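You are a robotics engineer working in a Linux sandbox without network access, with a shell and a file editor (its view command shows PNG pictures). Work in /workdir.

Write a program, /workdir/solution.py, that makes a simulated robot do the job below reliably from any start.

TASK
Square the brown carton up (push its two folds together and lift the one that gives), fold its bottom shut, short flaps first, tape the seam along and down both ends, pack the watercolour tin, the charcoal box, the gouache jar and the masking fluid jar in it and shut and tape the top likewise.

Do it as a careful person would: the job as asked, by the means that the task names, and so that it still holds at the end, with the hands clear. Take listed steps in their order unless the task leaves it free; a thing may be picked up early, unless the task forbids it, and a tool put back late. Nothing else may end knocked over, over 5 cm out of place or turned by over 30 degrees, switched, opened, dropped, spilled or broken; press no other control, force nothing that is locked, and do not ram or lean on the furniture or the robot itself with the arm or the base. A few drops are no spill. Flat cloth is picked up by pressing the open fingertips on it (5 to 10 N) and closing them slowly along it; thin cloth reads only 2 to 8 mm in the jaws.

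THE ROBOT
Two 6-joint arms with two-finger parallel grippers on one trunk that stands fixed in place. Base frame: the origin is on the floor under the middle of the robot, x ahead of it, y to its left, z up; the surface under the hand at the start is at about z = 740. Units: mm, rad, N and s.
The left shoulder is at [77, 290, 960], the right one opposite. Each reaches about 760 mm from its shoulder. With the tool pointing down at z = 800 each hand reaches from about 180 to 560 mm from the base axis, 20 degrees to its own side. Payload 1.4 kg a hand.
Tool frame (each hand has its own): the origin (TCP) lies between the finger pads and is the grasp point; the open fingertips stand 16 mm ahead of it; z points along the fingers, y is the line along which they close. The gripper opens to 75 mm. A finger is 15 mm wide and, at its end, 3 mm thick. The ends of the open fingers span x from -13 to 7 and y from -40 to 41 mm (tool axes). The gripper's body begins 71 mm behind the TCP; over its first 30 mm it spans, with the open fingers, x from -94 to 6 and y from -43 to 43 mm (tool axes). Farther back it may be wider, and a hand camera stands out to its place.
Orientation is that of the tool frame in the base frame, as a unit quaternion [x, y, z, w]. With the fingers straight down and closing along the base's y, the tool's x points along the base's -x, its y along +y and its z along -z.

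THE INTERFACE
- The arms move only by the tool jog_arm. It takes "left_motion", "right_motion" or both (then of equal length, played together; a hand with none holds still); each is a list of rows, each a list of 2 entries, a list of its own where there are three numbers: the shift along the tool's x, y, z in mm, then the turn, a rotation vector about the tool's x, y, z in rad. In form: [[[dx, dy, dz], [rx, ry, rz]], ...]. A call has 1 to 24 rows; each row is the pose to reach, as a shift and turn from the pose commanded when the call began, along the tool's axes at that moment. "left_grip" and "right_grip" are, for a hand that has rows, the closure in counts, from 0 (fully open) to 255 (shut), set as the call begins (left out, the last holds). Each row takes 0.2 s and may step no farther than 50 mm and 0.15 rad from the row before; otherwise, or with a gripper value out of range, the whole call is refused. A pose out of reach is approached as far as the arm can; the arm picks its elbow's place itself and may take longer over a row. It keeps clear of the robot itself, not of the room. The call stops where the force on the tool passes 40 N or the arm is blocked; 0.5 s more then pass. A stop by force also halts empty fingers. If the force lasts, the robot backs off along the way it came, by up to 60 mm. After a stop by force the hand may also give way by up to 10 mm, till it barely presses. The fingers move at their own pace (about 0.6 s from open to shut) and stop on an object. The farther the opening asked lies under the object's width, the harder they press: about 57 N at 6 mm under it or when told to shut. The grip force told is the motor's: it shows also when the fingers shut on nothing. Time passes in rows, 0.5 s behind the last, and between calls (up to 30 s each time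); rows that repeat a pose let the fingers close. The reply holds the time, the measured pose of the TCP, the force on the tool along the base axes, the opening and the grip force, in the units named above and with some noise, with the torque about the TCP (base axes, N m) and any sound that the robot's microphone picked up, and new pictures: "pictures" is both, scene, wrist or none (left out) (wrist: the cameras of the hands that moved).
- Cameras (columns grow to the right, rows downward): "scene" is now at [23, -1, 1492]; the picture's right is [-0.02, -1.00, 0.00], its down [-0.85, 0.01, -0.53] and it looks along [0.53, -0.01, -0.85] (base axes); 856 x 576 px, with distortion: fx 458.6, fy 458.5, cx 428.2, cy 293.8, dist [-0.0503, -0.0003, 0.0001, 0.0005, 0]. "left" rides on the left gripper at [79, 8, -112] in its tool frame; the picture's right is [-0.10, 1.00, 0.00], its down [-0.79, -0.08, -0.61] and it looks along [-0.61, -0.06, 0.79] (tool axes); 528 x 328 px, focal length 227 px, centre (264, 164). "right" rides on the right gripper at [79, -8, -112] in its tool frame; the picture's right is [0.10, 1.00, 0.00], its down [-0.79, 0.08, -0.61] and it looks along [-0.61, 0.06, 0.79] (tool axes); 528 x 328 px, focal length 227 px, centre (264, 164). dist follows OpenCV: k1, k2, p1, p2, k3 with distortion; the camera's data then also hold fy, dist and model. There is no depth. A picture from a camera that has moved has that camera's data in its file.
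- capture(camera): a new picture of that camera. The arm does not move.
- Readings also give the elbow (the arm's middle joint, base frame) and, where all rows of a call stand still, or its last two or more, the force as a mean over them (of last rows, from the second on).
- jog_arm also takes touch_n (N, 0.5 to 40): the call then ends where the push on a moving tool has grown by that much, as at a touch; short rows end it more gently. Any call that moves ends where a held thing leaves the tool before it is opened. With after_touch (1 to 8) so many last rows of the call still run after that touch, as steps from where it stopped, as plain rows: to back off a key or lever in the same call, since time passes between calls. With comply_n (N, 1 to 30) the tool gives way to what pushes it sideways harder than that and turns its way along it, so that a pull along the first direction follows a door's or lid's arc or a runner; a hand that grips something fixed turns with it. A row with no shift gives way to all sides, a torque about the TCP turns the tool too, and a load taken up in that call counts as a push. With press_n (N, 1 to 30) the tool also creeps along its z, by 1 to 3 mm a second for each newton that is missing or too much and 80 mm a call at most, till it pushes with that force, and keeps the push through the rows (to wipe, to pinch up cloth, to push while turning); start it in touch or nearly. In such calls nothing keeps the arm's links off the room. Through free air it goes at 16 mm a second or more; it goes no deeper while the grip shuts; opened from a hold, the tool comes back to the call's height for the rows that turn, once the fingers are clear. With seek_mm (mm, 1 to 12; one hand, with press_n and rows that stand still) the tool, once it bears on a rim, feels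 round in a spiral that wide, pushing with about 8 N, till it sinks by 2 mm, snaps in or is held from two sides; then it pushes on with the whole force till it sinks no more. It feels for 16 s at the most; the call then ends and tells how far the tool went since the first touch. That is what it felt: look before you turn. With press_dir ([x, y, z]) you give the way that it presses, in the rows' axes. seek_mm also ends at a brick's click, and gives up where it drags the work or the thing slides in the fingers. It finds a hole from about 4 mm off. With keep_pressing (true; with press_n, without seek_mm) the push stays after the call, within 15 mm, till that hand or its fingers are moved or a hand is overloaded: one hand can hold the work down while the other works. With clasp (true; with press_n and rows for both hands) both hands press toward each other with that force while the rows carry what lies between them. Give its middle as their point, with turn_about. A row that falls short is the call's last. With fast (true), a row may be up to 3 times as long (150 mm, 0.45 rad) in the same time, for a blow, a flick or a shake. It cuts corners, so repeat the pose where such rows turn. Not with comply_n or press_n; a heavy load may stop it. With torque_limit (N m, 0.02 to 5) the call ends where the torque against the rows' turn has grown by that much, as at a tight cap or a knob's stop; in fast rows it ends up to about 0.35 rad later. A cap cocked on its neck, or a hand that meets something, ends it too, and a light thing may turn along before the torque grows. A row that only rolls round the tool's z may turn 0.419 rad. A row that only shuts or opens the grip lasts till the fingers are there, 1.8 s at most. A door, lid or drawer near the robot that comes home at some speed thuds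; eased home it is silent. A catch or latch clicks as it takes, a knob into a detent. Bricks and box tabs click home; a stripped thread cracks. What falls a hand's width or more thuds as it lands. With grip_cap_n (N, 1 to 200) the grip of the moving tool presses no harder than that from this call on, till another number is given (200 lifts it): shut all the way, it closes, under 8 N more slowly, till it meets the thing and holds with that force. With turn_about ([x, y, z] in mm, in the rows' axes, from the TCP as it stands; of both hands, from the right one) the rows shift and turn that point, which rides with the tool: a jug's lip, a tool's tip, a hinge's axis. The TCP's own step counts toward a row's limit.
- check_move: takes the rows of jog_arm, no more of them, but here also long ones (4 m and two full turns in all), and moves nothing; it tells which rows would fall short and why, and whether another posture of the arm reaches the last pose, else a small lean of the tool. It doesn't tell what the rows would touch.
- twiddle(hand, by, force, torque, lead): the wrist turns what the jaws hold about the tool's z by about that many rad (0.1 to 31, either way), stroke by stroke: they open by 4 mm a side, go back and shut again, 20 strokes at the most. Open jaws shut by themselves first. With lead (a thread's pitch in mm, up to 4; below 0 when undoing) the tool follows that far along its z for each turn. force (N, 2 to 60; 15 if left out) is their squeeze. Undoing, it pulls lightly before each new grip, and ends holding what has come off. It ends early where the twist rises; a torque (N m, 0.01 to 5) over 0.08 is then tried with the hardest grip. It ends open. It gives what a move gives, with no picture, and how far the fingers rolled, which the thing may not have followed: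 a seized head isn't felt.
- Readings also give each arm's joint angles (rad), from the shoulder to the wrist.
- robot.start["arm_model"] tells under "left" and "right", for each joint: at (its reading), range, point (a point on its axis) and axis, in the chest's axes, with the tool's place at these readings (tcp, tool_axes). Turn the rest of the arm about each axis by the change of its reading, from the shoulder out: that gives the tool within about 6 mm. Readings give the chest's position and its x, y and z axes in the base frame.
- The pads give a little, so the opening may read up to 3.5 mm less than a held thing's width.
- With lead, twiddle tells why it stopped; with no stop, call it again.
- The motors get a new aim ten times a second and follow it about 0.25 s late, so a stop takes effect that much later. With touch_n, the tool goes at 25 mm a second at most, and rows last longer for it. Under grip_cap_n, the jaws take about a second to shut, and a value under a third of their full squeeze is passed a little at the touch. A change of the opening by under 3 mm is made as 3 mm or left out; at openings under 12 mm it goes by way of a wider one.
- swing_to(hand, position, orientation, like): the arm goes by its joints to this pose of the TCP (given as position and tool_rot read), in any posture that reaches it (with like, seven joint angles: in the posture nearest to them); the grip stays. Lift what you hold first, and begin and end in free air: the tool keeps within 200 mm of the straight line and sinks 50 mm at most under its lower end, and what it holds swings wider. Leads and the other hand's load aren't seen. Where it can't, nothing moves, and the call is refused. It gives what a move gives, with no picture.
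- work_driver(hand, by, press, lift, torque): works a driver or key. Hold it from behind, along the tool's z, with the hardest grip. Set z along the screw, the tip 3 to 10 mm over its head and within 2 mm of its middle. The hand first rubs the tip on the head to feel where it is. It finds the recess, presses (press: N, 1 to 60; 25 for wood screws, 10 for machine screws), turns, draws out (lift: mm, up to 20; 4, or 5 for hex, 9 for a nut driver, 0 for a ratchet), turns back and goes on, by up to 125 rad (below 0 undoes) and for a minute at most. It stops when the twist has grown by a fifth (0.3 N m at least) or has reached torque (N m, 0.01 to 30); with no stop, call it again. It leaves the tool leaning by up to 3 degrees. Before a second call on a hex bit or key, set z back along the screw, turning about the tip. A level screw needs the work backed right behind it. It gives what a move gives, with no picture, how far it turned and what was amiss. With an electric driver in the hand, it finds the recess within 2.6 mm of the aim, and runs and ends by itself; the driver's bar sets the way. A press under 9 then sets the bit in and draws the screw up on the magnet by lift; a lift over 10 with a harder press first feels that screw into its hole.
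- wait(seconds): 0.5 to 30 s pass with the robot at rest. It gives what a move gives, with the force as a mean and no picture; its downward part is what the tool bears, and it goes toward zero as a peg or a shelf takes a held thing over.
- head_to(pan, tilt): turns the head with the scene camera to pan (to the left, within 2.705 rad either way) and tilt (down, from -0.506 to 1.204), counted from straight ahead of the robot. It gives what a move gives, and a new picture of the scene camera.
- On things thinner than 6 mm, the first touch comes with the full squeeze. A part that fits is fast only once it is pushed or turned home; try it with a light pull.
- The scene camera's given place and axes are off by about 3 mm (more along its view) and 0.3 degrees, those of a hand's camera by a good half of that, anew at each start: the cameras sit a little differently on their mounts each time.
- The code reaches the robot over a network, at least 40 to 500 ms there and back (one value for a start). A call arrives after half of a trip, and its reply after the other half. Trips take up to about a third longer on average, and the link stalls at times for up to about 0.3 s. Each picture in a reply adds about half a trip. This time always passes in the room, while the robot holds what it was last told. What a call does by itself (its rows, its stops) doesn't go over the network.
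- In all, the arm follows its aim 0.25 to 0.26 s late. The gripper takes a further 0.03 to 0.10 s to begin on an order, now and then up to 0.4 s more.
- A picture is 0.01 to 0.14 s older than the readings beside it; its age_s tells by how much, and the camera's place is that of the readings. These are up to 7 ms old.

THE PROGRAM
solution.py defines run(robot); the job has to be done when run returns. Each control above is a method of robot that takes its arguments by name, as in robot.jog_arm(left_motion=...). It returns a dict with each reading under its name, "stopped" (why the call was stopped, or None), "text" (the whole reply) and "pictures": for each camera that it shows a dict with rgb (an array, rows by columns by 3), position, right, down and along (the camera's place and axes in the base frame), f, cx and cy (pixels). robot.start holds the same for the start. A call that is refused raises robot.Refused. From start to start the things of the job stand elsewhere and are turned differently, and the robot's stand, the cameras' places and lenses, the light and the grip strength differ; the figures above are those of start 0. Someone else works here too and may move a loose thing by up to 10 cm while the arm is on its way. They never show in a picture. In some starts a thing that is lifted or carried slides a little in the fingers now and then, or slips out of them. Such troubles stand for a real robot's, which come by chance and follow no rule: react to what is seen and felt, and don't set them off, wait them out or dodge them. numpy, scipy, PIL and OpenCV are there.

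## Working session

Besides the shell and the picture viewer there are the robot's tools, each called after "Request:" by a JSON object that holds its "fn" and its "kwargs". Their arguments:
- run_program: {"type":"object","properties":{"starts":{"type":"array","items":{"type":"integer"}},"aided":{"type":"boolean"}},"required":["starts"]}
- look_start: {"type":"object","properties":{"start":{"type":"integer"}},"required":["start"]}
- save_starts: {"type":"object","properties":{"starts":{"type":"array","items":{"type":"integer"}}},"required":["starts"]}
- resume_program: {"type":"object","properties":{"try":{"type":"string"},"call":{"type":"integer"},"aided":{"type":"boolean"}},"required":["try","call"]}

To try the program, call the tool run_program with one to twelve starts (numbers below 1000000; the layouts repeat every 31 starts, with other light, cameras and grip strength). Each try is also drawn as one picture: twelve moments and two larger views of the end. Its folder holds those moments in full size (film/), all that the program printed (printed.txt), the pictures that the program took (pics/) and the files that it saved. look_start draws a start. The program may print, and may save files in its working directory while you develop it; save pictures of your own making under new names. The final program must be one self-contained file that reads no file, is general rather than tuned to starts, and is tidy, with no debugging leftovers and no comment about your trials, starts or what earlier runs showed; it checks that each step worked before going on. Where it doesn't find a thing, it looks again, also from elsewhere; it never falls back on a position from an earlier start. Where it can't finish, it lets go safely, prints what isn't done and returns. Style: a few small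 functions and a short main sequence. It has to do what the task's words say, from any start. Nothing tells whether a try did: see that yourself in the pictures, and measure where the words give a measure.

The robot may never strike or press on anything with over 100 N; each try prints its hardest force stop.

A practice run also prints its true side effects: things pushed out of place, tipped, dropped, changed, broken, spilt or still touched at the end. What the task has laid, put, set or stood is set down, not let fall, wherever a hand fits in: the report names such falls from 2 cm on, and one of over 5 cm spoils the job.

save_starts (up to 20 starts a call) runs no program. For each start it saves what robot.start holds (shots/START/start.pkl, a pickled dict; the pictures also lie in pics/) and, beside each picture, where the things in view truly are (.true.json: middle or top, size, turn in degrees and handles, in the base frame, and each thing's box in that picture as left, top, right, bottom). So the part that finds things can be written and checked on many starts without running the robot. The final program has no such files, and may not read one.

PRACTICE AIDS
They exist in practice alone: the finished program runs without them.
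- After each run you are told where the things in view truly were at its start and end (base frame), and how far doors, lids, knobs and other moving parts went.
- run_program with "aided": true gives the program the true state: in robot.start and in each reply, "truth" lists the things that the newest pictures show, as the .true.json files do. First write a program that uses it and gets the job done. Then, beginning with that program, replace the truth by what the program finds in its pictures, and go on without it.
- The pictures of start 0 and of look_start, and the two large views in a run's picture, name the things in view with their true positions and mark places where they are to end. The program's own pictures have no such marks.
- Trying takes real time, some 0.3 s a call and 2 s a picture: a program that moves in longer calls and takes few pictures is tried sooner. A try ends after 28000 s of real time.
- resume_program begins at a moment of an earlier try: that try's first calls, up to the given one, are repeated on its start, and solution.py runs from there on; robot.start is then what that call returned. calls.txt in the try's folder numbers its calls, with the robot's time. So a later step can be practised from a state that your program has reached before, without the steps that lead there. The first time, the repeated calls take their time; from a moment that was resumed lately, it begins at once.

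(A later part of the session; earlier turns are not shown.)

```bash
cd /workdir; cat src/h_square.py src/i_turn.py src/j_flaps.py
```

```text
# ---------------------------------------------------------------- squaring the carton up

def flat_way(rig):
    """The frames that the flat carton passes as it is slid, and then turned, to where both hands reach its folds."""
    now = rig.carton.frame
    depth = max(121 * cos(a) + 172 * abs(sin(a)) for a in np.linspace(0, yaw_of(now), 7))
    middle = min(rig.work[0, 3], rig.back - depth - 20), np.clip(rig.gun_home[1, 3] + 370, -230, -85)
    slid, turned = spot(*middle, yaw_of(now)), spot(*middle)
    return [blend(A, B, s) for A, B in ((now, slid), (slid, turned)) for s in np.linspace(0, 1, 7)]


def work_zone(rig):
    """The room that the standing carton takes as it is turned, and the far corner that it will put out of reach."""
    corner = Box(np.eye(4), (690, 1000), (-400, 0), (0, 999))
    return [Box(rig.work @ Rz(yaw), (-75, 75), (-105, 105), (0, 240)) for yaw in (-15, 0, 20, 40, 60, 80)] + [corner]


def flat_zone(rig):
    """The room that the flat carton takes on its way, and the left hand at its fold."""
    way = flat_way(rig)
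    return [Box(F, (-121, 121), (-172, 172), (0, 15)) for F in way] + [Box(way[-1], (-10, 100), (0, 280), (0, 99))]


def place_flat(rig):
    """Clear the items away and slide the flat carton into place: with both hands, where the left one reaches it."""
    def choose():
        frames = [F for F in flat_way(rig) if abs(wrap(yaw_of(F) - rig.carton.state[2])) < 45]
        halfway = inv(blend(frames[0], frames[-1], 0.5))[:3, :3]
        try:
            poses = {arm: pressing(rig, arm, "carton", halfway @ (-10, 95 * arm.side, 11), frames) for arm in rig.arms}
        except Trouble:
            frames = frames[:7]
            poses = {rig.right: pressing(rig, rig.right, "carton", (0, 0, 11), frames)}
        return {arm: hover(frames[0] @ poses[arm]) if arm in poses else ASIDE for arm in rig.arms}, poses, frames

    for _ in range(6):
        clear(rig, work_zone(rig) + flat_zone(rig))
        if max(np.divide(apart(rig.carton.frame, flat_way(rig)[-1]), (15, 0.13))) < 1:
            return
        drag(rig, "carton", *approach(rig, "carton", choose, 75)[1:])
        find(rig, "carton")
    raise Trouble("the flat carton can't be slid into place")


def feel_table(rig, poses):
    """Touch the table with the shut fingertips, and correct the arms' heights by it."""
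    rig.move(poses, step=12)
    rig.move({arm: up(T, 730 - at(T, TIP)[2]) for arm, T in poses.items()}, step=5, hold=2)
    for arm in poses:
        arm.base = up(arm.base, TABLE - at(arm.pose, patch((-13, 7), (-3, 3), 16))[:, 2].min())
        arm.goal = arm.frames(arm.want)[-1]


def square_up(rig):
    """Push the two folds together, lift the right one, and bend the walls past square so that they spring back to it.

    A fold gives only when pushed on its seam. With one finger on the table, each hand's upper finger is just that high."""
    carton, left, right = rig.carton, rig.left, rig.right
    edge = {left: (0, -3, 16), right: (0, 6.5, 16)}

    def finger(arm, y, z, tilt):
        return fingertip(carton.frame, (0, y, z), Rx(-arm.side * tilt) @ pointing(-UP, y=Y), edge[arm])

    def at_folds(gap, height=0):
        return {left: finger(left, 170.5 + gap, 3 + height, 30), right: finger(right, -170.5 - gap, 8.5 + height, 40)}

    def on_wall(angle, radius, gap):
        inward, height = arc(angle - 90, radius, gap)
        return finger(right, inward - 30, height + 3.6, 40)

    def squeeze(angle, force, down):
        diagonal = carton.frame[:3, :3] @ unit([0, 200 + 140 * cos(angle), -140 * sin(angle)])
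        return {left: -max(force - 6, 0.6 * force) * diagonal * (1, 1, 0) - down * UP,
                right: force * diagonal - 2 * UP * (angle == 0)}

    def shear(*stages):
        for angle, force, radius, gap, tilt in stages:
            rig.move({left: finger(left, 170.5, 6 * sin(tilt), tilt), right: on_wall(angle, radius, gap)},
                     squeeze(angle, force, 5 + force / 5), step=8)
            spy(rig, "square", angle)
        return np.linalg.norm(at(left.pose, edge[left]) - at(right.pose, edge[right]))

    place_flat(rig)
    approach(rig, "carton", lambda: [at_folds(15, 55)], {left: 0, right: 7})
    feel_table(rig, at_folds(15, 8))
    rig.move(at_folds(15, 8), step=12)
    rig.move(at_folds(9, 1), step=5, settle=1)
    rig.move(at_folds(0), squeeze(0, 3, 1), step=5)
    rig.move(at_folds(0), squeeze(0, 3, 10))
    rig.move(at_folds(0), squeeze(0, 24, 10))
    flat = shear((7, 28, 140, 0, 30))
    if shear((13, 28, 140, 0, 30), (22, 24, 140, 0, 30), (32, 19, 140, 0, 30), (42, 14, 140, 0, 30)) > flat - 3:
        shear((7, 10, 140, 0, 30))
        rig.relax(at_folds(15, 8), step=8)
        raise Trouble("the folds don't give")
    shear((60, 8, 140, 0, 30), (80, 4, 138, 1, 36), (95, 2, 135, 2, 45), (110, 1.5, 130, 2, 52), (120, 1, 124, 2, 54))
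    rig.relax({left: [finger(left, 205, 40, 54), finger(left, 280, 180, 50)]})
    rig.move({right: [on_wall(angle, 118, 2) for angle in (130, 140, 150)]}, step=10, hold=2)
    spy(rig, "square", 150)
    rig.relax({right: [finger(right, y, z, 40) for y, z in ((45, 112), (15, 147), (-20, 187))]}, step=15)
    carton.expect(carton.frame @ shift(y=72))
    carton.state[3] = 85
    rig.travel({arm: ASIDE for arm in rig.arms})
    if find(rig, "carton", (20, 20, 10, 10, 0, 0, 0, 0)).state[3] < 70:
        raise Trouble("the carton isn't square")




# ---------------------------------------------------------------- moving the carton between both hands

def clasping(rig, frame, pitches, toes, gap=0):
    """Both hands with their fingers aslant on the end walls, on either side of a frame's origin."""
    poses = {}
    for arm, pitch, toe in zip(rig.arms, pitches, toes):
        along = heading(0, pitch)
        hand = pointing(sin(toe) * along - arm.side * cos(toe) * Y, x=np.cross(Y, along))
        poses[arm] = fingertip(frame, (0, arm.side * (103 + gap), 0), hand, (-1, -9 * np.sign(hand[:3, 1] @ along), 14))
    return poses


def carry(rig, way, force):
    """Clasp the carton and move it. way() lists the frames between the fingertips, with the hands' pitches and toes."""
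    def above(frame, pitches, toes):
        return clasping(rig, up(frame, 60), np.minimum(pitches, 60), np.add(toes, 10), 40)

    def squeeze(frame):
        return rig.both(lambda side: -side * force * frame[:3, 1])

    approach(rig, "carton", lambda: [above(*way()[0])], 12)
    stages = way()
    rig.move(clasping(rig, *stages[0], 14), settle=1)
    rig.move(clasping(rig, *stages[0]), step=5, hold=0)
    rig.move(clasping(rig, *stages[0]), squeeze(stages[0][0]), hold=2)
    for stage in stages[1:]:
        rig.move(clasping(rig, *stage), squeeze(stage[0]), step=12, hold=0)
        spy(rig, "carry", 0)
    rig.relax(clasping(rig, *stages[-1], 25), step=12)
    rig.move(above(*stages[-1]))


def tip_over(rig):
    """Give the carton a quarter turn away from the robot, and set it down at the work place."""
    carton = rig.carton

    def way():
        corners = at(inv(carton.frame), np.vstack(carton.parts(carton.state)))
        pivot = corners[:, 2].max() - 24
        end = rig.work @ shift(pivot - carton.middle(carton.state))
        stages = [(0, 0)] + [(angle, 14 + angle / 6) for angle in range(0, 91, 15)] + [(90, -3)]
        return [(up(blend(carton.frame, end, angle / 90), lift - at(Ry(angle), corners - pivot * UP)[:, 2].min()),
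                 [24 + angle * 74 / 90] * 2, (48, 48)) for angle, lift in stages]

    carry(rig, way, 10)
    carton.sealed, carton.standing = carton.sealed or carton.standing, not carton.standing
    carton.state[4:] = 0
    carton.expect(rig.work)
    find(rig, "carton", (20, 20, 10, 8, 0, 0, 0, 0))


def swivel(rig, yaw):
    """Slide the standing carton to the work place, turned by this angle."""
    carton, goal = rig.carton, rig.work @ Rz(yaw)

    def stage(share, lift):
        frame = blend(carton.frame, goal, share)
        turned = np.clip(yaw_of(frame) / 55, 0, 1)
        return up(frame, carton.top[2, 3] - TABLE - 37 + lift), (45 + 15 * turned, 40 - 12 * turned), (50 + 8 * turned,) * 2

    for _ in range(3):
        if max(np.divide(apart(carton.frame, goal), (22, 0.14))) < 1:
            return
        carry(rig, lambda: [stage(0, 0)] + [stage(s, 4) for s in np.linspace(0, 1, 6)[1:]] + [stage(1, -1)], 8)
        carton.expect(goal)
        find(rig, "carton")
    raise Trouble("the carton can't be turned")


def lead_by_flap(rig, goal):
    """Slide and turn the open carton with the right hand, by its near long flap."""
    carton, hand = rig.carton, rig.right

    def pinch(frame):
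        inward, height = arc(carton.state[7], 54, 0)
        return frame @ shift(inward - 72, 0, carton.top[2, 3] - TABLE + height) @ lean(0, 25, x=-Y)

    for _ in range(3):
        if max(np.divide(apart(carton.frame, goal), (22, 0.14))) < 1:
            return
        approach(rig, "carton", lambda: [{hand: up(pinch(carton.frame), 65), rig.left: ASIDE}], 50)
        rig.move({hand: pinch(carton.frame)}, step=15)
        rig.grip({hand: 0})
        if not 1 < hand.width < 8:
            raise Trouble("the fingers missed the flap")
        rig.move({hand: [pinch(blend(carton.frame, goal, s)) for s in np.linspace(0, 1, 8)]}, step=14, angle=0.07, settle=1)
        rig.grip({hand: 50})
        rig.move({hand: up(pinch(goal), 65)})
        carton.expect(goal)
        find(rig, "carton")
    raise Trouble("the carton can't be slid into place")


# ---------------------------------------------------------------- the flaps

def arc(angle, radius, gap):
    """How far inward and upward of its hinge a point lies that keeps a gap behind a folded flap."""
    return radius * sin(angle) - gap * cos(angle), radius * cos(angle) + gap * sin(angle)


def at_short_flaps(rig, inward, height, tilt):
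    top = rig.carton.top
    return rig.both(lambda side: fingertip(top, (-5, side * (101 - inward), height - 6), lean(15, -side * tilt)))


def on_short_flaps(rig, angle, force):
    return rig.both(lambda side: force * rig.carton.frame[:3, :3] @ (0, -side * cos(angle), -sin(angle)))


def see_flaps(rig, shorts=None, longs=None):
    """Look how far the flaps are folded in, beginning with the angles that are expected."""
    spread = [10, 10, 5, 3, 0, 0, 0, 0]
    for first, angle in ((4, shorts), (6, longs)):
        if angle is not None:
            rig.carton.state[first:first + 2], spread[first:first + 2] = angle, (12, 12)
    rig.travel({arm: ASIDE for arm in rig.arms})
    return find(rig, "carton", spread).state[4:]


def open_short_flaps(rig):
    """Bend the short flaps outward, to make room for the hand."""
    approach(rig, "carton", lambda: [at_short_flaps(rig, 26, 110, 10)], 0)
    rig.move(at_short_flaps(rig, 24, 55, 10), settle=1)
    for angle, force in ((0, 1), (-25, 3), (-55, 4), (-85, 4), (-112, 4)):
        rig.move(at_short_flaps(rig, *arc(angle, 55, -4), 10), on_short_flaps(rig, angle, -force), step=12, hold=0)
    spy(rig, "open", 0)
    rig.relax(at_short_flaps(rig, *arc(-60, 55, -4), 10), step=15, hold=0)
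    rig.move(at_short_flaps(rig, -15, 105, 10))
    if see_flaps(rig, shorts=-58)[:2].max() > -40:
        raise Trouble("the short flaps don't stay bent out")


def fold_short_flaps(rig):
    """Fold both short flaps in, and so far down that they spring back to level."""
    start = min(rig.carton.state[4:6].min(), 0)
    outward, low = arc(start, 58, 24)
    approach(rig, "carton", lambda: [at_short_flaps(rig, outward - 22, low + 30, 35 - start / 3)], 0)
    rig.move(at_short_flaps(rig, outward, low, 35 - start / 3), settle=1)
    for angle in np.linspace(start, 140, 8):
        force = 3.5 * (angle > start)
        tilt = np.interp(angle, (-60, 0, 60, 140), (55, 35, 25, 18))
        rig.move(at_short_flaps(rig, *arc(angle, 56, np.interp(angle, (90, 140), (5, 0))), tilt),
                 on_short_flaps(rig, angle, force), step=12, hold=2 * (angle == 140))
    spy(rig, "shorts", 0)
    rig.relax(at_short_flaps(rig, 45, -10, 18), step=15, hold=0)
    rig.move(at_short_flaps(rig, 45, 50, 25), hold=0)
    rig.move(at_short_flaps(rig, 25, 100, 35))
    if see_flaps(rig, shorts=88)[:2].min() < 60:
        raise Trouble("the short flaps don't stay folded")


def fold_long_flaps(rig):
    """Fold both long flaps down at once; they spring half way back."""
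    def at_flaps(inward, height, along=0):
        return rig.both(lambda side: fingertip(rig.carton.top, (side * (inward - 71), side * along, height - 2),
                                               lean(20, -side * 54, x=side * Y)))

    approach(rig, "carton", lambda: [at_flaps(-24, 98, 20)], 0)
    rig.move(at_flaps(-22, 56), settle=1)
    extra = rig.both(lambda side: np.zeros(3))
    for angle, force in ((0, 1), (8, 4), (18, 5.5), (30, 6), (42, 6), (55, 6), (68, 6), (80, 6), (90, 6), (92, 6)):
        push = {arm: extra[arm] + force * rig.carton.frame[:3, :3] @ (arm.side * cos(angle), 0, -sin(angle))
                for arm in rig.arms}
        rig.move(at_flaps(*arc(angle, 56, 6), angle / 12), push, step=12)
        extra = {arm: extra[arm] + 0.15 * (arm.goal - arm.pose)[:3, 3] for arm in rig.arms}
    spy(rig, "longs", 0)
    rig.relax(at_flaps(42, 78, 18), step=12, hold=0)
    rig.move(at_flaps(25, 90, 110))
    if see_flaps(rig, longs=49)[2:].min() < 35:
        raise Trouble("the long flaps don't stay folded")
```

```bash
cd /workdir; cat src/k_tape.py src/l_pack.py src/y_main.py src/z_dev.py; cat mk.sh; ls x
```

```text
# ---------------------------------------------------------------- taping

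GUN_GRASP = shift(-48, -17.5, 25) @ Ry(-15) @ pointing(-UP, x=X)


def gun_parks(rig):
    """Places where the gun lies turned so that the right hand can take it for taping, clear of the carton."""
    boxes = rig.boxes(but=["tape gun"])[1:] + [Box(rig.work @ Rz(55), (-160, 0), (-235, -100), (0, 200))]
    balls, places = np.array(rig.gun.bulk), []
    for x, y, yaw in itertools.product(range(390, 471, 20), range(-510, -400, 20), (50, 60, 70)):
        place = spot(x, y, yaw)
        gap = min((box.distance(at(place, balls[:, :3])) - balls[:, 3]).min() for box in boxes)
        if gap > 0 and x > rig.front + 55 and room(rig, rig.right, place @ GUN_GRASP, "tape gun") > 5:
            places.append((abs(x - 430) / 80 + abs(yaw - 60) / 30 - min(gap, 35) / 20, place))
    return sorted(places, key=lambda place: place[0])


def take_gun(rig):
    """Take the gun for taping; if it doesn't lie right for that, turn it first."""
    hand = rig.right
    if room(rig, hand, rig.gun.frame @ GUN_GRASP, "tape gun") < 0:
        origin = move_thing(rig, "tape gun", lambda: gun_parks(rig))
        rig.gun_home = origin if abs(yaw_of(origin) - yaw_of(rig.gun_home)) < 30 else rig.gun_home
    approach(rig, "tape gun", lambda: [{hand: hover(rig.gun.frame @ GUN_GRASP)}], 75)
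    pick(rig, hand, "tape gun", GUN_GRASP, GUN_GRASP)
    spy(rig, "gun", 0)


def hold_shut(rig):
    """Press both long flaps down with the left hand's open fingers, at the end of the seam that is taped last."""
    def astride(height):
        return {rig.left: fingertip(rig.carton.top, (0, 70, height), pointing(heading(-90, 45), x=-UP), (7, 0, 16))}

    approach(rig, "carton", lambda: [astride(95)], 75)
    rig.move(astride(70), settle=1)
    for height, force, width in ((45, 1, 75), (30, 5, 70), (15, 8, 60), (0, 12, 50)):
        rig.move(astride(height), {rig.left: -force * UP}, step=8, grips={rig.left: width})
    rig.carton.state[4:] = 90
    if not sight(rig, "carton", [rig.look()], (8, 8, 4, 2, 0, 0, 0, 0), reach=0):
        raise Trouble("the flaps aren't held shut")


def hold_aside(rig):
    """Shift the left hand from the seam to the far flap, out of the gun's way."""
    def on_flap(*point):
        return fingertip(rig.carton.top, point, pointing(heading(-150, 45), x=Y))

    rig.relax({rig.left: up(rig.left.goal, 25)})
    rig.move({rig.left: [on_flap(60, 70, 40), on_flap(52, 20, 15)]}, settle=1, grips={rig.left: 0})
    rig.move({rig.left: on_flap(52, 20, 0)}, step=6, hold=0)
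    rig.move({rig.left: rig.left.goal}, {rig.left: -12 * UP})


def lay_tape(rig):
    """Roll the gun up one end wall, along the seam and down the other wall, and part the tape."""
    hand, top = rig.right, rig.carton.top
    hand.point = at(inv(hand.grasp), Gun.ROLLER)

    def pose(y, z, tilt):
        return top @ shift(0, y, z) @ Rx(tilt) @ pointing(-X, x=-UP) @ shift(*-Gun.ROLLER) @ hand.grasp

    def roll(y, z, tilt, along=0, down=0, **options):
        rig.move({hand: pose(y, z, tilt)}, {hand: top[:3, :3] @ (0, along, -down)}, step=6, angle=0.05, **options)
        check_hold(hand, "tape gun")
        spy(rig, "roll", (y, z, tilt, *at(inv(top) @ hand.pose, hand.point)))
        return at(inv(top) @ hand.pose, hand.point)

    rig.travel({hand: pose(-175, 0, 10)})
    rig.move({hand: pose(-135, -45, 10)}, settle=1)
    roll(-114, -45, 10, 1)
    roll(-114, -45, 10, 5, hold=3)
    roll(-114, -16, 10, 4)
    for z in range(-8, 25, 4):
        if roll(-114, z, 10, 1.2)[1] > -109:
            break
    roll(-104, 13, 5)
    roll(-101, 12, 5, 0, 4)
    roll(-15, 12, -10, 0.5, 4)
    hold_aside(rig)
    roll(50, 12, -30, 0.5, 4)
    roll(90, 12, -56, 0.5, 3)
    for y in range(94, 135, 4):
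        if roll(y, 12, -56, 0.5, 1.5)[2] < 8:
            break
    roll(y, -1, -56)
    roll(114, -5, -56, -1)
    roll(114, -5, -56, -4, hold=2)
    roll(114, -48, -56, -4)
    roll(114, -8, -56, -3)
    roll(135, -20, -56)
    rig.move({hand: [pose(140, 50, -25), pose(-100, 80, 0)]})
    spy(rig, "parted", 0)


def tape_seam(rig):
    swivel(rig, 55)
    take_gun(rig)
    hold_shut(rig)
    lay_tape(rig)
    put(rig, rig.right, "tape gun", rig.gun.frame)
    rig.relax({rig.left: up(rig.left.goal, 60)})
    rig.right.point = TIP
    if see_flaps(rig, longs=90)[2:].min() < 80:
        raise Trouble("the tape doesn't hold the flaps")


def return_gun(rig):
    move_thing(rig, "tape gun", lambda: [(0, rig.gun_home)])


# ---------------------------------------------------------------- packing

# Each item's place across and along the carton, and where along it the fingers hold it.
SLOTS = {"watercolour tin": (29, 25, -33), "charcoal box": (-33, 25, -31),
         "gouache jar": (29, -68, 0), "masking fluid jar": (-29, -68, 0)}
FLOOR, TILT = 8, 16


def packing_place(rig):
    """Where the carton's length points to the right shoulder, which lets the upright hand fit in."""
    x, y = max(410, rig.front + 105), -185
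    return spot(x, y, np.degrees(np.arctan2(y + 300, x - 60)) - 90)


def upright_grasp(rig, name, frame):
    """How the right hand can take an item for packing if it lies at this frame: the room it has, and its pose."""
    item = rig.things[name]
    held = shift(SLOTS[name][2], 0, max(20, item.height - 14)) @ pointing(-UP, x=-X)
    poses = [Rz(azimuth) @ held for azimuth in range(0, 360, item.period or 30)]
    gaps = [room(rig, rig.right, frame @ T, name) for T in poses]
    best = int(np.argmax([min(gap, 15) + 5 * min(rig.right.slack(frame @ T), 0.5) for gap, T in zip(gaps, poses)]))
    return gaps[best], poses[best], held


def handover_places(rig, name):
    near = [entry for entry in free_places(rig, name, []) if np.hypot(*(entry[1][:2, 3] - (60, -300))) < 475]
    return list(itertools.islice((entry for entry in near[:500] if upright_grasp(rig, name, entry[1])[0] > 12), 60))


def pack(rig, name):
    """Bring an item within the right hand's reach, and set it down in its place in the carton."""
    item, hand, (across, along, _) = rig.things[name], rig.right, SLOTS[name]

    def choose():
        if upright_grasp(rig, name, item.frame)[0] < 2:
            move_thing(rig, name, lambda: handover_places(rig, name))
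        _, shut, held = upright_grasp(rig, name, item.frame)
        return {hand: hover(item.frame @ shut), rig.left: ASIDE}, shut, held

    def slot():
        lifted = shift(across, along, FLOOR + item.width / 2 * sin(TILT))
        return rig.carton.frame @ lifted @ Ry(-TILT * np.sign(across)) @ Rz(90) @ hand.grasp

    def mouth(height):
        return up(slot() @ shift(z=-100), height)

    pick(rig, hand, name, *approach(rig, name, choose, 75)[1:])
    approach(rig, "carton", lambda: [{hand: mouth(75)}])
    rig.move({hand: mouth(0)}, settle=1)
    check_hold(hand, name)
    spy(rig, "mouth", 0)
    rig.move({hand: slot()}, step=12, hold=2)
    spy(rig, "slot", 0)
    hand.held = None
    rig.grip({hand: item.width + 11})
    rig.move({hand: [mouth(0), mouth(75)]}, step=18)
    item.expect(rig.carton.frame @ shift(across, along) @ Rz(90))
    item.level = FLOOR
    rig.known.add(name)
    seen = sight(rig, name, [rig.look(hand), rig.look()], reach=0)
    rig.known.discard(name)
    spy(rig, "packed", seen)


# ---------------------------------------------------------------- the job

def let_go(rig):
    """Set down what the hands hold, and take them out of the way."""
    for arm in rig.arms:
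        arm.anchor()
        arm.point = TIP
        if arm.held and arm.width > arm.held.width - 7:
            rig.move({arm: up(arm.goal, TABLE + arm.grasp[2, 3] - arm.goal[2, 3])}, step=10)
        arm.held = None
    rig.grip(rig.both(lambda side: 75))
    rig.move({arm: hover(arm.goal, 50) for arm in rig.arms})
    rig.travel({arm: ASIDE for arm in rig.arms})


def attempt(rig, step, *arguments):
    """Do a step; after a trouble, let go, look at everything anew and try again."""
    for tries_left in (2, 1, 0):
        try:
            return step(rig, *arguments)
        except Trouble as trouble:
            print(f"{step.__name__}: {trouble}")
            let_go(rig)
            if not tries_left:
                raise
            view = rig.look()
            for name, thing in rig.things.items():
                if not thing.level:
                    sight(rig, name, [view], reach=250)


def get_ready(rig):
    calibrate(rig, survey(rig))


def steps(rig):
    close = [(fold_short_flaps,), (fold_long_flaps,), (tape_seam,)]
    yield from [(get_ready,), (square_up,), (tip_over,), *close, (swivel, 0), (tip_over,), (tip_over,)]
    yield from [(open_short_flaps,), (lead_by_flap, packing_place(rig)), *((pack, name) for name in ITEMS)]
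    yield from [(lead_by_flap, rig.work), *close, (return_gun,)]

# ======================================================================= DEV LAYER (not in the final program)
import pickle, os, base64, time, traceback
np.set_printoptions(precision=1, suppress=True, linewidth=220)
TRUTH = {}
DEV = dict(n=0, log=[], snaps={}, pics=0, arms=[], text=[])
_print = print


def print(*a, end='\n'):
    DEV['text'].append(' '.join(map(str, a)))
    if globals().get('DRY'): _print(*a)



class Spy:
    def __init__(s, robot):
        s.robot, s.start = robot, robot.start
        s.Refused = getattr(robot, 'Refused', RuntimeError)
        s.note(robot.start)

    def note(s, r):
        DEV['last'] = r
        for t in r.get('truth', []):
            TRUTH[t['name'].replace('brown carton ', '')] = t

    def __getattr__(s, name):
        def call(**kw):
            r = getattr(s.robot, name)(**kw)
            DEV['n'] += 1
            s.note(r)
            small = {k: v for k, v in kw.items() if 'motion' not in k}
            DEV['log'].append((DEV['n'], name, small, {k: v for k, v in r.items() if k not in ('pictures', 'text')}))
            if name == 'jog_arm' and 'rig' in DEV:
                DEV['arms'].append((DEV['n'], [(a.name, a.want, a.sense, a.bias, a.push, bool(a.held), a.goal, a.offset, a.base) for a in DEV['rig'].arms if a.name + '_motion' in kw]))
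            return r
        return call


def snap(rig, tag):
    robot, rig.robot = rig.robot, None
    DEV['snaps'][tag] = (DEV['n'], None if globals().get('DRY') else Pick((rig, TRUTH)))
    rig.robot = robot
    print('SNAP', tag, DEV['n'], 't=%.0f' % next((l[3]['clock'] for l in DEV['log'][::-1] if 'clock' in l[3]), 0))


def show(rig, tag=''):
    o = f"{tag} #{DEV['n']}"
    I = lambda v: ','.join('%d' % round(x) for x in v)
    r = next((l[3] for l in DEV['log'][::-1] if 'clock' in l[3]), None)
    for a in rig.arms:
        T, G = a.pose, a.goal
        o += f" | {a.name[0]} p {I(T[:3,3])} off {I(T[:3,3]-G[:3,3])} deg {I(np.degrees(turn_of(T@inv(G))))} F {I(r[a.name+'_contact_force']) if r else ''} w {a.width:.0f}"
    print(o)


def dev_run(robot, main):
    spy = Spy(robot)
    if STATE:
        DEV['n'], blob = STATE[0], base64.b64decode(STATE[1])
        rig, old = Unpick(blob)
        TRUTH.update({**old, **TRUTH})
        rig.robot = spy
    else:
        rig = Rig(spy)
    DEV['rig'] = rig
    try:
        main(rig)
    except Exception as e:
        print('ERR', repr(e), [f'{f.name}:{f.lineno}' for f in traceback.extract_tb(e.__traceback__)[1:]])
    finally:
        rig.look()
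        pickle.dump({k: v for k, v in DEV.items() if k not in ('last', 'rig')}, open('dev.pkl', 'wb'))
        open('log.txt', 'w').write('\n'.join(DEV['text']) + '\n')
        _print(DEV['text'][-1][:200], 'cpu %.0f' % time.process_time())
        robot.head_to(pan=2.5, tilt=-0.5)


class _P(pickle.Pickler):
    def persistent_id(s, o):
        return o.__name__ if isinstance(o, type) and globals().get(o.__name__) is o and o.__module__ == Rig.__module__ else None


class _U(pickle.Unpickler):
    def persistent_load(s, name):
        return globals()[name]


def Pick(o):
    import io
    f = io.BytesIO(); _P(f).dump(o); return f.getvalue()


def Unpick(b):
    import io
    return _U(io.BytesIO(b)).load()




def true_states():
    T, o = TRUTH, {}
    if 'inside' in T:
        t = T['inside']; m = np.array([*t['top'][:2], 0.]) + 45 * heading(t['yaw'] + 90, 0) + 70 * heading(t['yaw'], 0)
        o['carton'] = [m[0], m[1], wrap(t['yaw'] + 90)]
    for k, n, d in (('tape gun', 'red tape gun', 0),) + tuple((n, n, 90) for n in ITEMS):
        if n in T: o[k] = [*T[n]['centre'][:2], T[n]['yaw'] + d]
    return o


def errors(rig, tag='', names=None):
    t = true_states()
    print(tag, 'ERRS', ' '.join('%s %s' % (k[:4], ','.join('%.0f' % v for v in [*(rig.things[k].state[:2] - t[k][:2]), wrap(rig.things[k].state[2] - t[k][2], rig.things[k].period or 1e-3)])) for k in t if not names or k in names))


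def flaps(tag=''):
    T = TRUTH
    print(tag, '#%d' % DEV['n'], ' '.join(''.join(w[0] if w != 'bottom' else '_' for w in k.split()) + ':%d' % t['now'] for k, t in sorted(T.items()) if 'now' in t and abs(t['now']) > 3 and k not in ('back wall', 'right wall')), T.get('inside', {}).get('top'), T.get('inside', {}).get('yaw'), 'tilt', T.get('brown carton', {}).get('tilt'))


def spy(rig, tag, value):
    if globals().get('DRY'): return
    if tag == 'roll':
        heard, rig.heard = rig.heard, []
        return print('  roll #%d' % DEV['n'], ','.join('%d' % round(v) for v in value[:3]), '->', ','.join('%d' % round(v) for v in value[3:]), heard or '')
    if tag in SPY:
        rig.look(rig.right) if tag in ('gun', 'mouth', 'slot') else rig.look()
        flaps(f'  {tag} {value}')
    show(rig, f'  {tag} {value}')
    if tag == 'parted': print('  heard', rig.heard)


SPY = 'square', 'gun', 'slot', 'open', 'shorts', 'longs', 'parted'


def carton_error(rig):
    c, t = rig.carton, TRUTH.get('inside')
    print('  carton', c.state, 'standing' * c.standing, 'sealed' * c.sealed)
    flaps('  true')


def job(rig, last=99, retry=True):
    first = int(STATE[2]) if STATE else 0
    for i, (step, *arguments) in enumerate(steps(rig)):
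        if first <= i <= last:
            snap(rig, str(i))
            print('STEP', i, step.__name__, *[a for a in arguments if np.ndim(a) == 0])
            attempt(rig, step, *arguments) if retry else step(rig, *arguments)
            carton_error(rig)
    snap(rig, str(last + 1))
    print('DONE')
#!/bin/bash
# mk.sh exp.py [run tag]: dev build of solution.py
cd /workdir; cat src/[a-y]_*.py src/z_dev.py "$1" > solution.py
if [ -n "$2" ]; then python3 -c "
import pickle,base64,glob
d=(glob.glob('runs/$2')+glob.glob('runs/$2_*'))[0]; n,b=pickle.load(open(d+'/dev.pkl','rb'))['snaps']['$3']; print('resume',d[5:],n)
open('solution.py','a').write('STATE = %r\n'%((n,base64.b64encode(b).decode(),'$3'),))"; else echo "STATE = None" >> solution.py; fi
echo "run = lambda robot: dev_run(robot, experiment)" >> solution.py
python3 -c "import ast;ast.parse(open('solution.py').read())"
a.png
all.py
cal.pkl
core.py
dry.py
dry2.py
dryall.sh
lay.pkl
lay.py
lg.py
t1.py
t2.py
t3.py
t4.py
v1.py
v2.py
v3.py
x1.py
x2.py
x3.py
x4.py
```

```bash
cd /workdir; cat x/core.py x/lg.py x/all.py; cat dev/e16.py dev/e17.py; cat runs/069_start1/log.txt | tail -40; ls runs/069_start1 runs/069_start1/film
```

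```text
# offline import of the program's parts
import glob,sys,pickle,json
for _f in sorted(glob.glob('/workdir/src/[a-z]_*.py')): exec(compile(open(_f).read(),_f,'exec'))
from PIL import Image,ImageDraw
print=_print
def loadpic(f):
    f=f[:-4] if f.endswith('.png') else f
    c=json.load(open(f+'.json')); c['rgb']=np.array(Image.open(f+'.png').convert('RGB')); return c
def devlog(run): return pickle.load(open((glob.glob(f'/workdir/runs/{run}')+glob.glob(f'/workdir/runs/{run}_*'))[0]+'/dev.pkl','rb'))
def rundir(run): return (glob.glob(f'/workdir/runs/{run}')+glob.glob(f'/workdir/runs/{run}_*'))[0]
def sheet(ims,cols,out='/workdir/x/a.png',scale=1):
    ims=[cv2.resize(i,None,fx=scale,fy=scale,interpolation=cv2.INTER_AREA) if scale!=1 else i for i in ims]
    ims=[np.dstack([i]*3) if i.ndim==2 else i for i in ims]
    h,w=max(i.shape[0] for i in ims),max(i.shape[1] for i in ims); S=np.zeros((h*-(-len(ims)//cols),w*cols,3),np.uint8)
    for k,i in enumerate(ims): S[k//cols*h:k//cols*h+i.shape[0],k%cols*w:k%cols*w+i.shape[1]]=i
    Image.fromarray(S).save(out)
SURVEY=(0,1,2,3,4,5,7,8,10,12,14,19)
def truths(log):
    T={}
    for l in log:
        for t in l[3].get('truth',[]): T[t['name'].replace('brown carton ','')]=t
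    return T
def true_states(T):
    o={}
    t=T['inside']; m=np.array([*t['top'][:2],0.])+45*heading(t['yaw']+90,0)+70*heading(t['yaw'],0); o['carton']=[m[0],m[1],t['yaw']+90]
    for k,n,d in (('gun','red tape gun',0),('watercolour tin',)*2+(90,),('charcoal box',)*2+(90,),('gouache jar',)*2+(0,),('masking fluid jar',)*2+(0,),('leaflet','carton leaflet',90)):
        if n in T: o[k]=[*T[n]['centre'][:2],T[n]['yaw']+d]
    return o
def draw(rgb,view,camera,parts,colour=None,k=1):
    places=outline(view,camera,parts)
    for p in view.project(points_at(parts,places),camera): cv2.circle(rgb,tuple(np.int32((p+.5)*k)),1,(0,255,0),-1)
def arms_at(reading):
    arms=Arm('left'),Arm('right')
    for a in arms: a.read(reading)
    return arms
def pictures(d):
    log=pickle.load(open(d+'/dev.pkl','rb'))['log']; out=[]; last=None
    F=[f for f in sorted(glob.glob(d+'/pics/*.png'),key=lambda f:int(os.path.basename(f).split('_')[0])) if not os.path.basename(f).startswith('000')]
    for n,name,kw,r in log:
        if 'left_width' in r: last=r
        if name in ('capture','head_to'):
            f=F.pop(0); assert f.endswith(kw.get('camera','scene')+'.png'),(f,kw); out.append((n,kw.get('camera','scene'),f,last,r))
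    return out,log
def survey_pics(s,run='063'):
    P,log=pictures(f'/workdir/runs/{run}_start{s}')
    return [(c,loadpic(f),last) for n,c,f,last,r in P],truths(log)
def fake(n):
    st=pickle.load(open(f'/workdir/shots/{n}/start.pkl','rb')); tr=pickle.load(open('/workdir/x/lay.pkl','rb'))[n]
    class Ro: start=st
    rig=Rig(Ro()); fx,ly=tr['edges']; rig.front=50*round(fx/50); rig.left_edge=50*round(ly/50)
    if n in (6,15,17,20,27): rig.front,rig.left_edge={6:(250,250),15:(200,150),17:(250,200),20:(250,150),27:(350,350)}[n]
    tr.setdefault('gun',[rig.front+220,rig.left_edge-790,10]); tr['tape gun']=tr['gun']
    for k,t in rig.things.items(): t.state[:3]=tr[k]; rig.known.add(k)
    l=tr.get('leaflet',[rig.front+480,tr['carton'][1],0]); sheet_=spot(*l)@shift(-96)
    rig.fixed+=[Box(sheet_@Ry(29.5),(-4,200),(-215,215),(-10,310)),Box(np.eye(4),(rig.front+85,1200),(-1500,rig.left_edge-960),(0,930))]
    for a in rig.arms: a.q=ASIDE.copy(); a.anchor()
    rig.back=at(sheet_,patch([0],(-210,210),0))[:,0].min(); rig.gun_home=rig.things['tape gun'].frame
    rig.work=spot(max(410,rig.front+70),np.clip(rig.gun_home[1,3]+420,-125,-40))
    return rig
# lg.py RUN_startN from to : calls with readings
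import sys,pickle,numpy as np
L=pickle.load(open(f'/workdir/runs/{sys.argv[1]}/dev.pkl','rb'))['log']
a,b=int(sys.argv[2]),int(sys.argv[3]); I=lambda v:','.join('%d'%round(x) for x in v)
for n,name,kw,r in L:
    if a<=n<=b:
        o=f'{n} {name} {kw or ""}'
        if 'clock' in r: o+=f" t{r['clock']:.0f}"+''.join(f" | {h[0]} {I(r[h+'_position'])} F {I(r[h+'_contact_force'])} w{r[h+'_width']:.1f} g{r[h+'_grip_force']:.0f}" for h in ('left','right') if h+'_position' in r and (len(sys.argv)<5 or h[0] in sys.argv[4]))
        print(o,r.get('heard') or '',r.get('stopped') or '')
def experiment(rig):
    job(rig, 99, retry=False)

def main(g):
    K=pose([419,-88,908])
    def S(i,z,tl=18): return {h:K@tip(np.array([-5,sd*(101-i),z]),lean(15,-sd*tl)) for h,sd in SIDE.items()}
    def push(F):
        for h in SIDE: g.arm[h].push=(-F*UP,np.array([0,0,14.]))
    push(4); g.move(**S(36,-45),step=10,pictures='scene'); g.show('deep'); flaps(g)
    push(7); g.move(**S(33,-50),step=10,pictures='scene'); g.show('deep'); flaps(g)
    g.call('wait',seconds=5); g.call('capture',camera='scene'); flaps(g)
    push(0); g.move(**S(45,-10),step=15); g.move(**S(50,50,25),step=15,pictures='both'); flaps(g)
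    def P(an,r=55,o=6):
        c,s=np.cos(D(an)),np.sin(D(an))
        return {h:K@tip(np.array([-sd*(71-r*s+o*c),0,4+r*c+o*s]),lean(15,-sd*40,x=sd*Y)) for h,sd in SIDE.items()}
    a=P(0,55,22)
    g.move(**{h:T for h,T in S(30,95,35).items()},step=30)
    g.move(**{h:pose([0,SIDE[h]*20,38])@T for h,T in a.items()},step=40,turn=.14)
    g.move(**a,settle=1,pictures='both'); g.show('near'); flaps(g)
    for an in (15,30,45,60,75,90,100):
        g.move(**P(an),step=12,pictures='scene'); g.show(an); flaps(g)

def main(g):
    K=pose([419,-88,908])
    def P(an,r=56,o=6):
        c,s=np.cos(D(an)),np.sin(D(an))
        return {h:K@tip(np.array([-sd*(71-r*s+o*c),sd*an/12,4+r*c+o*s]),lean(20,-sd*54,x=sd*Y)) for h,sd in SIDE.items()}
    g.move(**P(0,56,22))
    F={h:np.zeros(3) for h in SIDE}
    for an,f in ((0,0),(8,4),(18,5.5),(30,6),(42,6),(55,6),(68,6),(80,6),(90,6),(92,6)):
        for h,sd in SIDE.items():
            g.arm[h].push=(f*np.array([sd*np.cos(D(an)),0,-np.sin(D(an))])+F[h],np.array([0,0,14.]))
        g.move(**P(an),step=12,pictures='scene'); g.show(an); flaps(g)
        for h in SIDE: F[h]+=0.15*(g.goal(h)[:3,3]-g.pose(h)[:3,3])
    print(F)
  square 22 #66 | l p 404,51,756 off 1,-2,1 deg 0,0,0 F -2,19,12 w 0 | r p 409,-276,833 off -9,28,29 deg 8,3,-2 F 0,-19,10 w 7
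  square 32 #68 lw:64 [359.0, -58.0, 814.0] -89.0 tilt 0
  square 32 #68 | l p 405,52,756 off 2,-1,0 deg 0,0,0 F 0,14,12 w 0 | r p 399,-232,871 off -17,60,45 deg 17,9,-4 F 2,-8,8 w 8
  square 42 #70 lw:61 [359.0, -58.0, 814.0] -89.0 tilt 0
  square 42 #70 | l p 405,53,755 off 2,1,0 deg 0,0,0 F -1,10,12 w 0 | r p 402,-237,870 off -14,41,25 deg 11,6,-2 F 2,-6,6 w 8
  square 60 #72 lw:66 [361.0, -59.0, 814.0] -88.0 tilt 0
  square 60 #72 | l p 405,54,755 off 2,2,0 deg 0,0,1 F -2,8,11 w 0 | r p 408,-227,877 off -7,17,5 deg 4,2,0 F 2,-5,3 w 7
  square 80 #74 lw:81 [362.0, -59.0, 815.0] -87.0 tilt 1
  square 80 #74 | l p 405,57,754 off 2,3,0 deg 0,0,1 F 1,2,8 w 0 | r p 409,-191,888 off -4,7,1 deg 2,1,0 F 3,-2,2 w 7
  square 95 #76 lw:94 [362.0, -59.0, 815.0] -87.0 tilt 1
  square 95 #76 | l p 404,59,752 off 1,4,-1 deg 0,0,1 F 0,2,8 w 0 | r p 409,-159,891 off -3,5,4 deg 2,1,0 F 3,-2,1 w 8
  square 110 #78 lw:109 [362.0, -59.0, 815.0] -87.0 tilt 1
  square 110 #78 | l p 405,60,751 off 2,4,-1 deg 1,0,1 F 0,2,7 w 0 | r p 407,-124,883 off -3,7,8 deg 2,0,0 F 0,-1,5 w 8
  square 120 #80 lw:119 [362.0, -59.0, 815.0] -87.0 tilt 1
  square 120 #80 | l p 404,60,751 off 2,4,-1 deg 0,0,1 F 0,3,7 w 0 | r p 406,-105,873 off -3,9,13 deg 3,0,0 F 0,1,6 w 8
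  square 150 #83 lw:135 [367.0, -51.0, 813.0] -87.0 tilt 0
  square 150 #83 | l p 399,168,926 off 0,3,-2 deg 1,0,0 F -1,0,-1 w 0 | r p 408,-66,849 off 0,7,36 deg 6,1,-1 F -2,-6,15 w 7
  carton [412.3 -39.    2.8  86.2   0.    0.    0.    0. ]  
  true #86 lw:87 [366.0, -41.0, 813.0] -87.0 tilt 0
SNAP 2 86 t=157
STEP 2 tip_over
  carry 0 #95 | l p 403,79,881 off 1,0,3 deg 0,-1,0 F -1,9,-3 w 12 | r p 417,-156,886 off 4,2,8 deg 0,-2,0 F 0,-8,-2 w 12
  carry 0 #96 | l p 411,70,911 off -1,-3,2 deg 0,-1,0 F 0,7,-3 w 12 | r p 424,-164,913 off 3,1,5 deg 0,-2,0 F 0,-8,-1 w 12
  carry 0 #97 | l p 424,64,929 off 3,-3,0 deg 0,-2,0 F -3,10,-2 w 12 | r p 434,-171,930 off 6,0,1 deg 0,-2,0 F -1,-8,-1 w 12
  carry 0 #98 | l p 433,58,936 off 3,-3,-1 deg 0,-2,0 F -2,8,-2 w 12 | r p 439,-177,936 off 3,1,-1 deg 0,-1,0 F -2,-8,-1 w 12
  carry 0 #99 | l p 440,53,930 off 0,-1,-5 deg 1,-1,0 F -2,9,-2 w 12 | r p 440,-181,931 off -3,3,-3 deg 0,1,1 F -3,-7,-1 w 12
  carry 0 #100 | l p 453,46,914 off 4,-2,-5 deg 1,-2,0 F -2,8,-1 w 12 | r p 451,-188,917 off 0,3,-2 deg 0,0,0 F -4,-7,0 w 12
  carry 0 #101 | l p 468,39,896 off 9,-2,1 deg 0,-3,0 F -3,8,0 w 12 | r p 459,-194,892 off 0,2,-2 deg 0,0,0 F -4,-8,-1 w 12
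  carry 0 #102 | l p 461,39,867 off 2,-2,5 deg -1,-1,0 F 2,9,0 w 12 | r p 454,-195,864 off -5,2,1 deg 0,1,0 F -1,-10,1 w 12
  carton [408.8 -79.2  -1.5  92.4   0.    0.    0.    0. ] standing 
  true #105 lw:92 [406.0, -84.0, 906.0] -92.0 tilt 90
SNAP 3 105 t=186
STEP 3 fold_short_flaps
  shorts 0 #120 ftf:3 l_f:145 lw:90 r_f:145 [408.0, -81.0, 906.0] -91.0 tilt 90
  shorts 0 #120 | l p 403,-7,877 off 1,3,-3 deg 1,0,1 F 0,-4,7 w 0 | r p 399,-153,876 off 1,-4,-4 deg -1,0,-1 F 0,2,3 w 0
  carton [411.2 -77.7  -1.3  89.5  85.1  86.3   0.    0. ] standing 
  true #125 l_f:79 lw:89 r_f:78 [408.0, -78.0, 906.0] -91.0 tilt 90
SNAP 4 125 t=214
STEP 4 fold_long_flaps
ERR Trouble('a move ended early: stopped in row 3 (right hand): the arm was blocked; the commanded pose is now the measured one') ['experiment:1734', 'job:1729', 'fold_long_flaps:1359', 'move:401', 'send:388']
runs/069_start1:
calls.txt
dev.pkl
film
film.png
log.txt
pics
printed.txt
solution.py

runs/069_start1/film:
00_0s.png
01_20s.png
02_43s.png
03_83s.png
04_101s.png
05_121s.png
06_130s.png
07_141s.png
08_158s.png
09_190s.png
10_226s.png
11_243s.png
```

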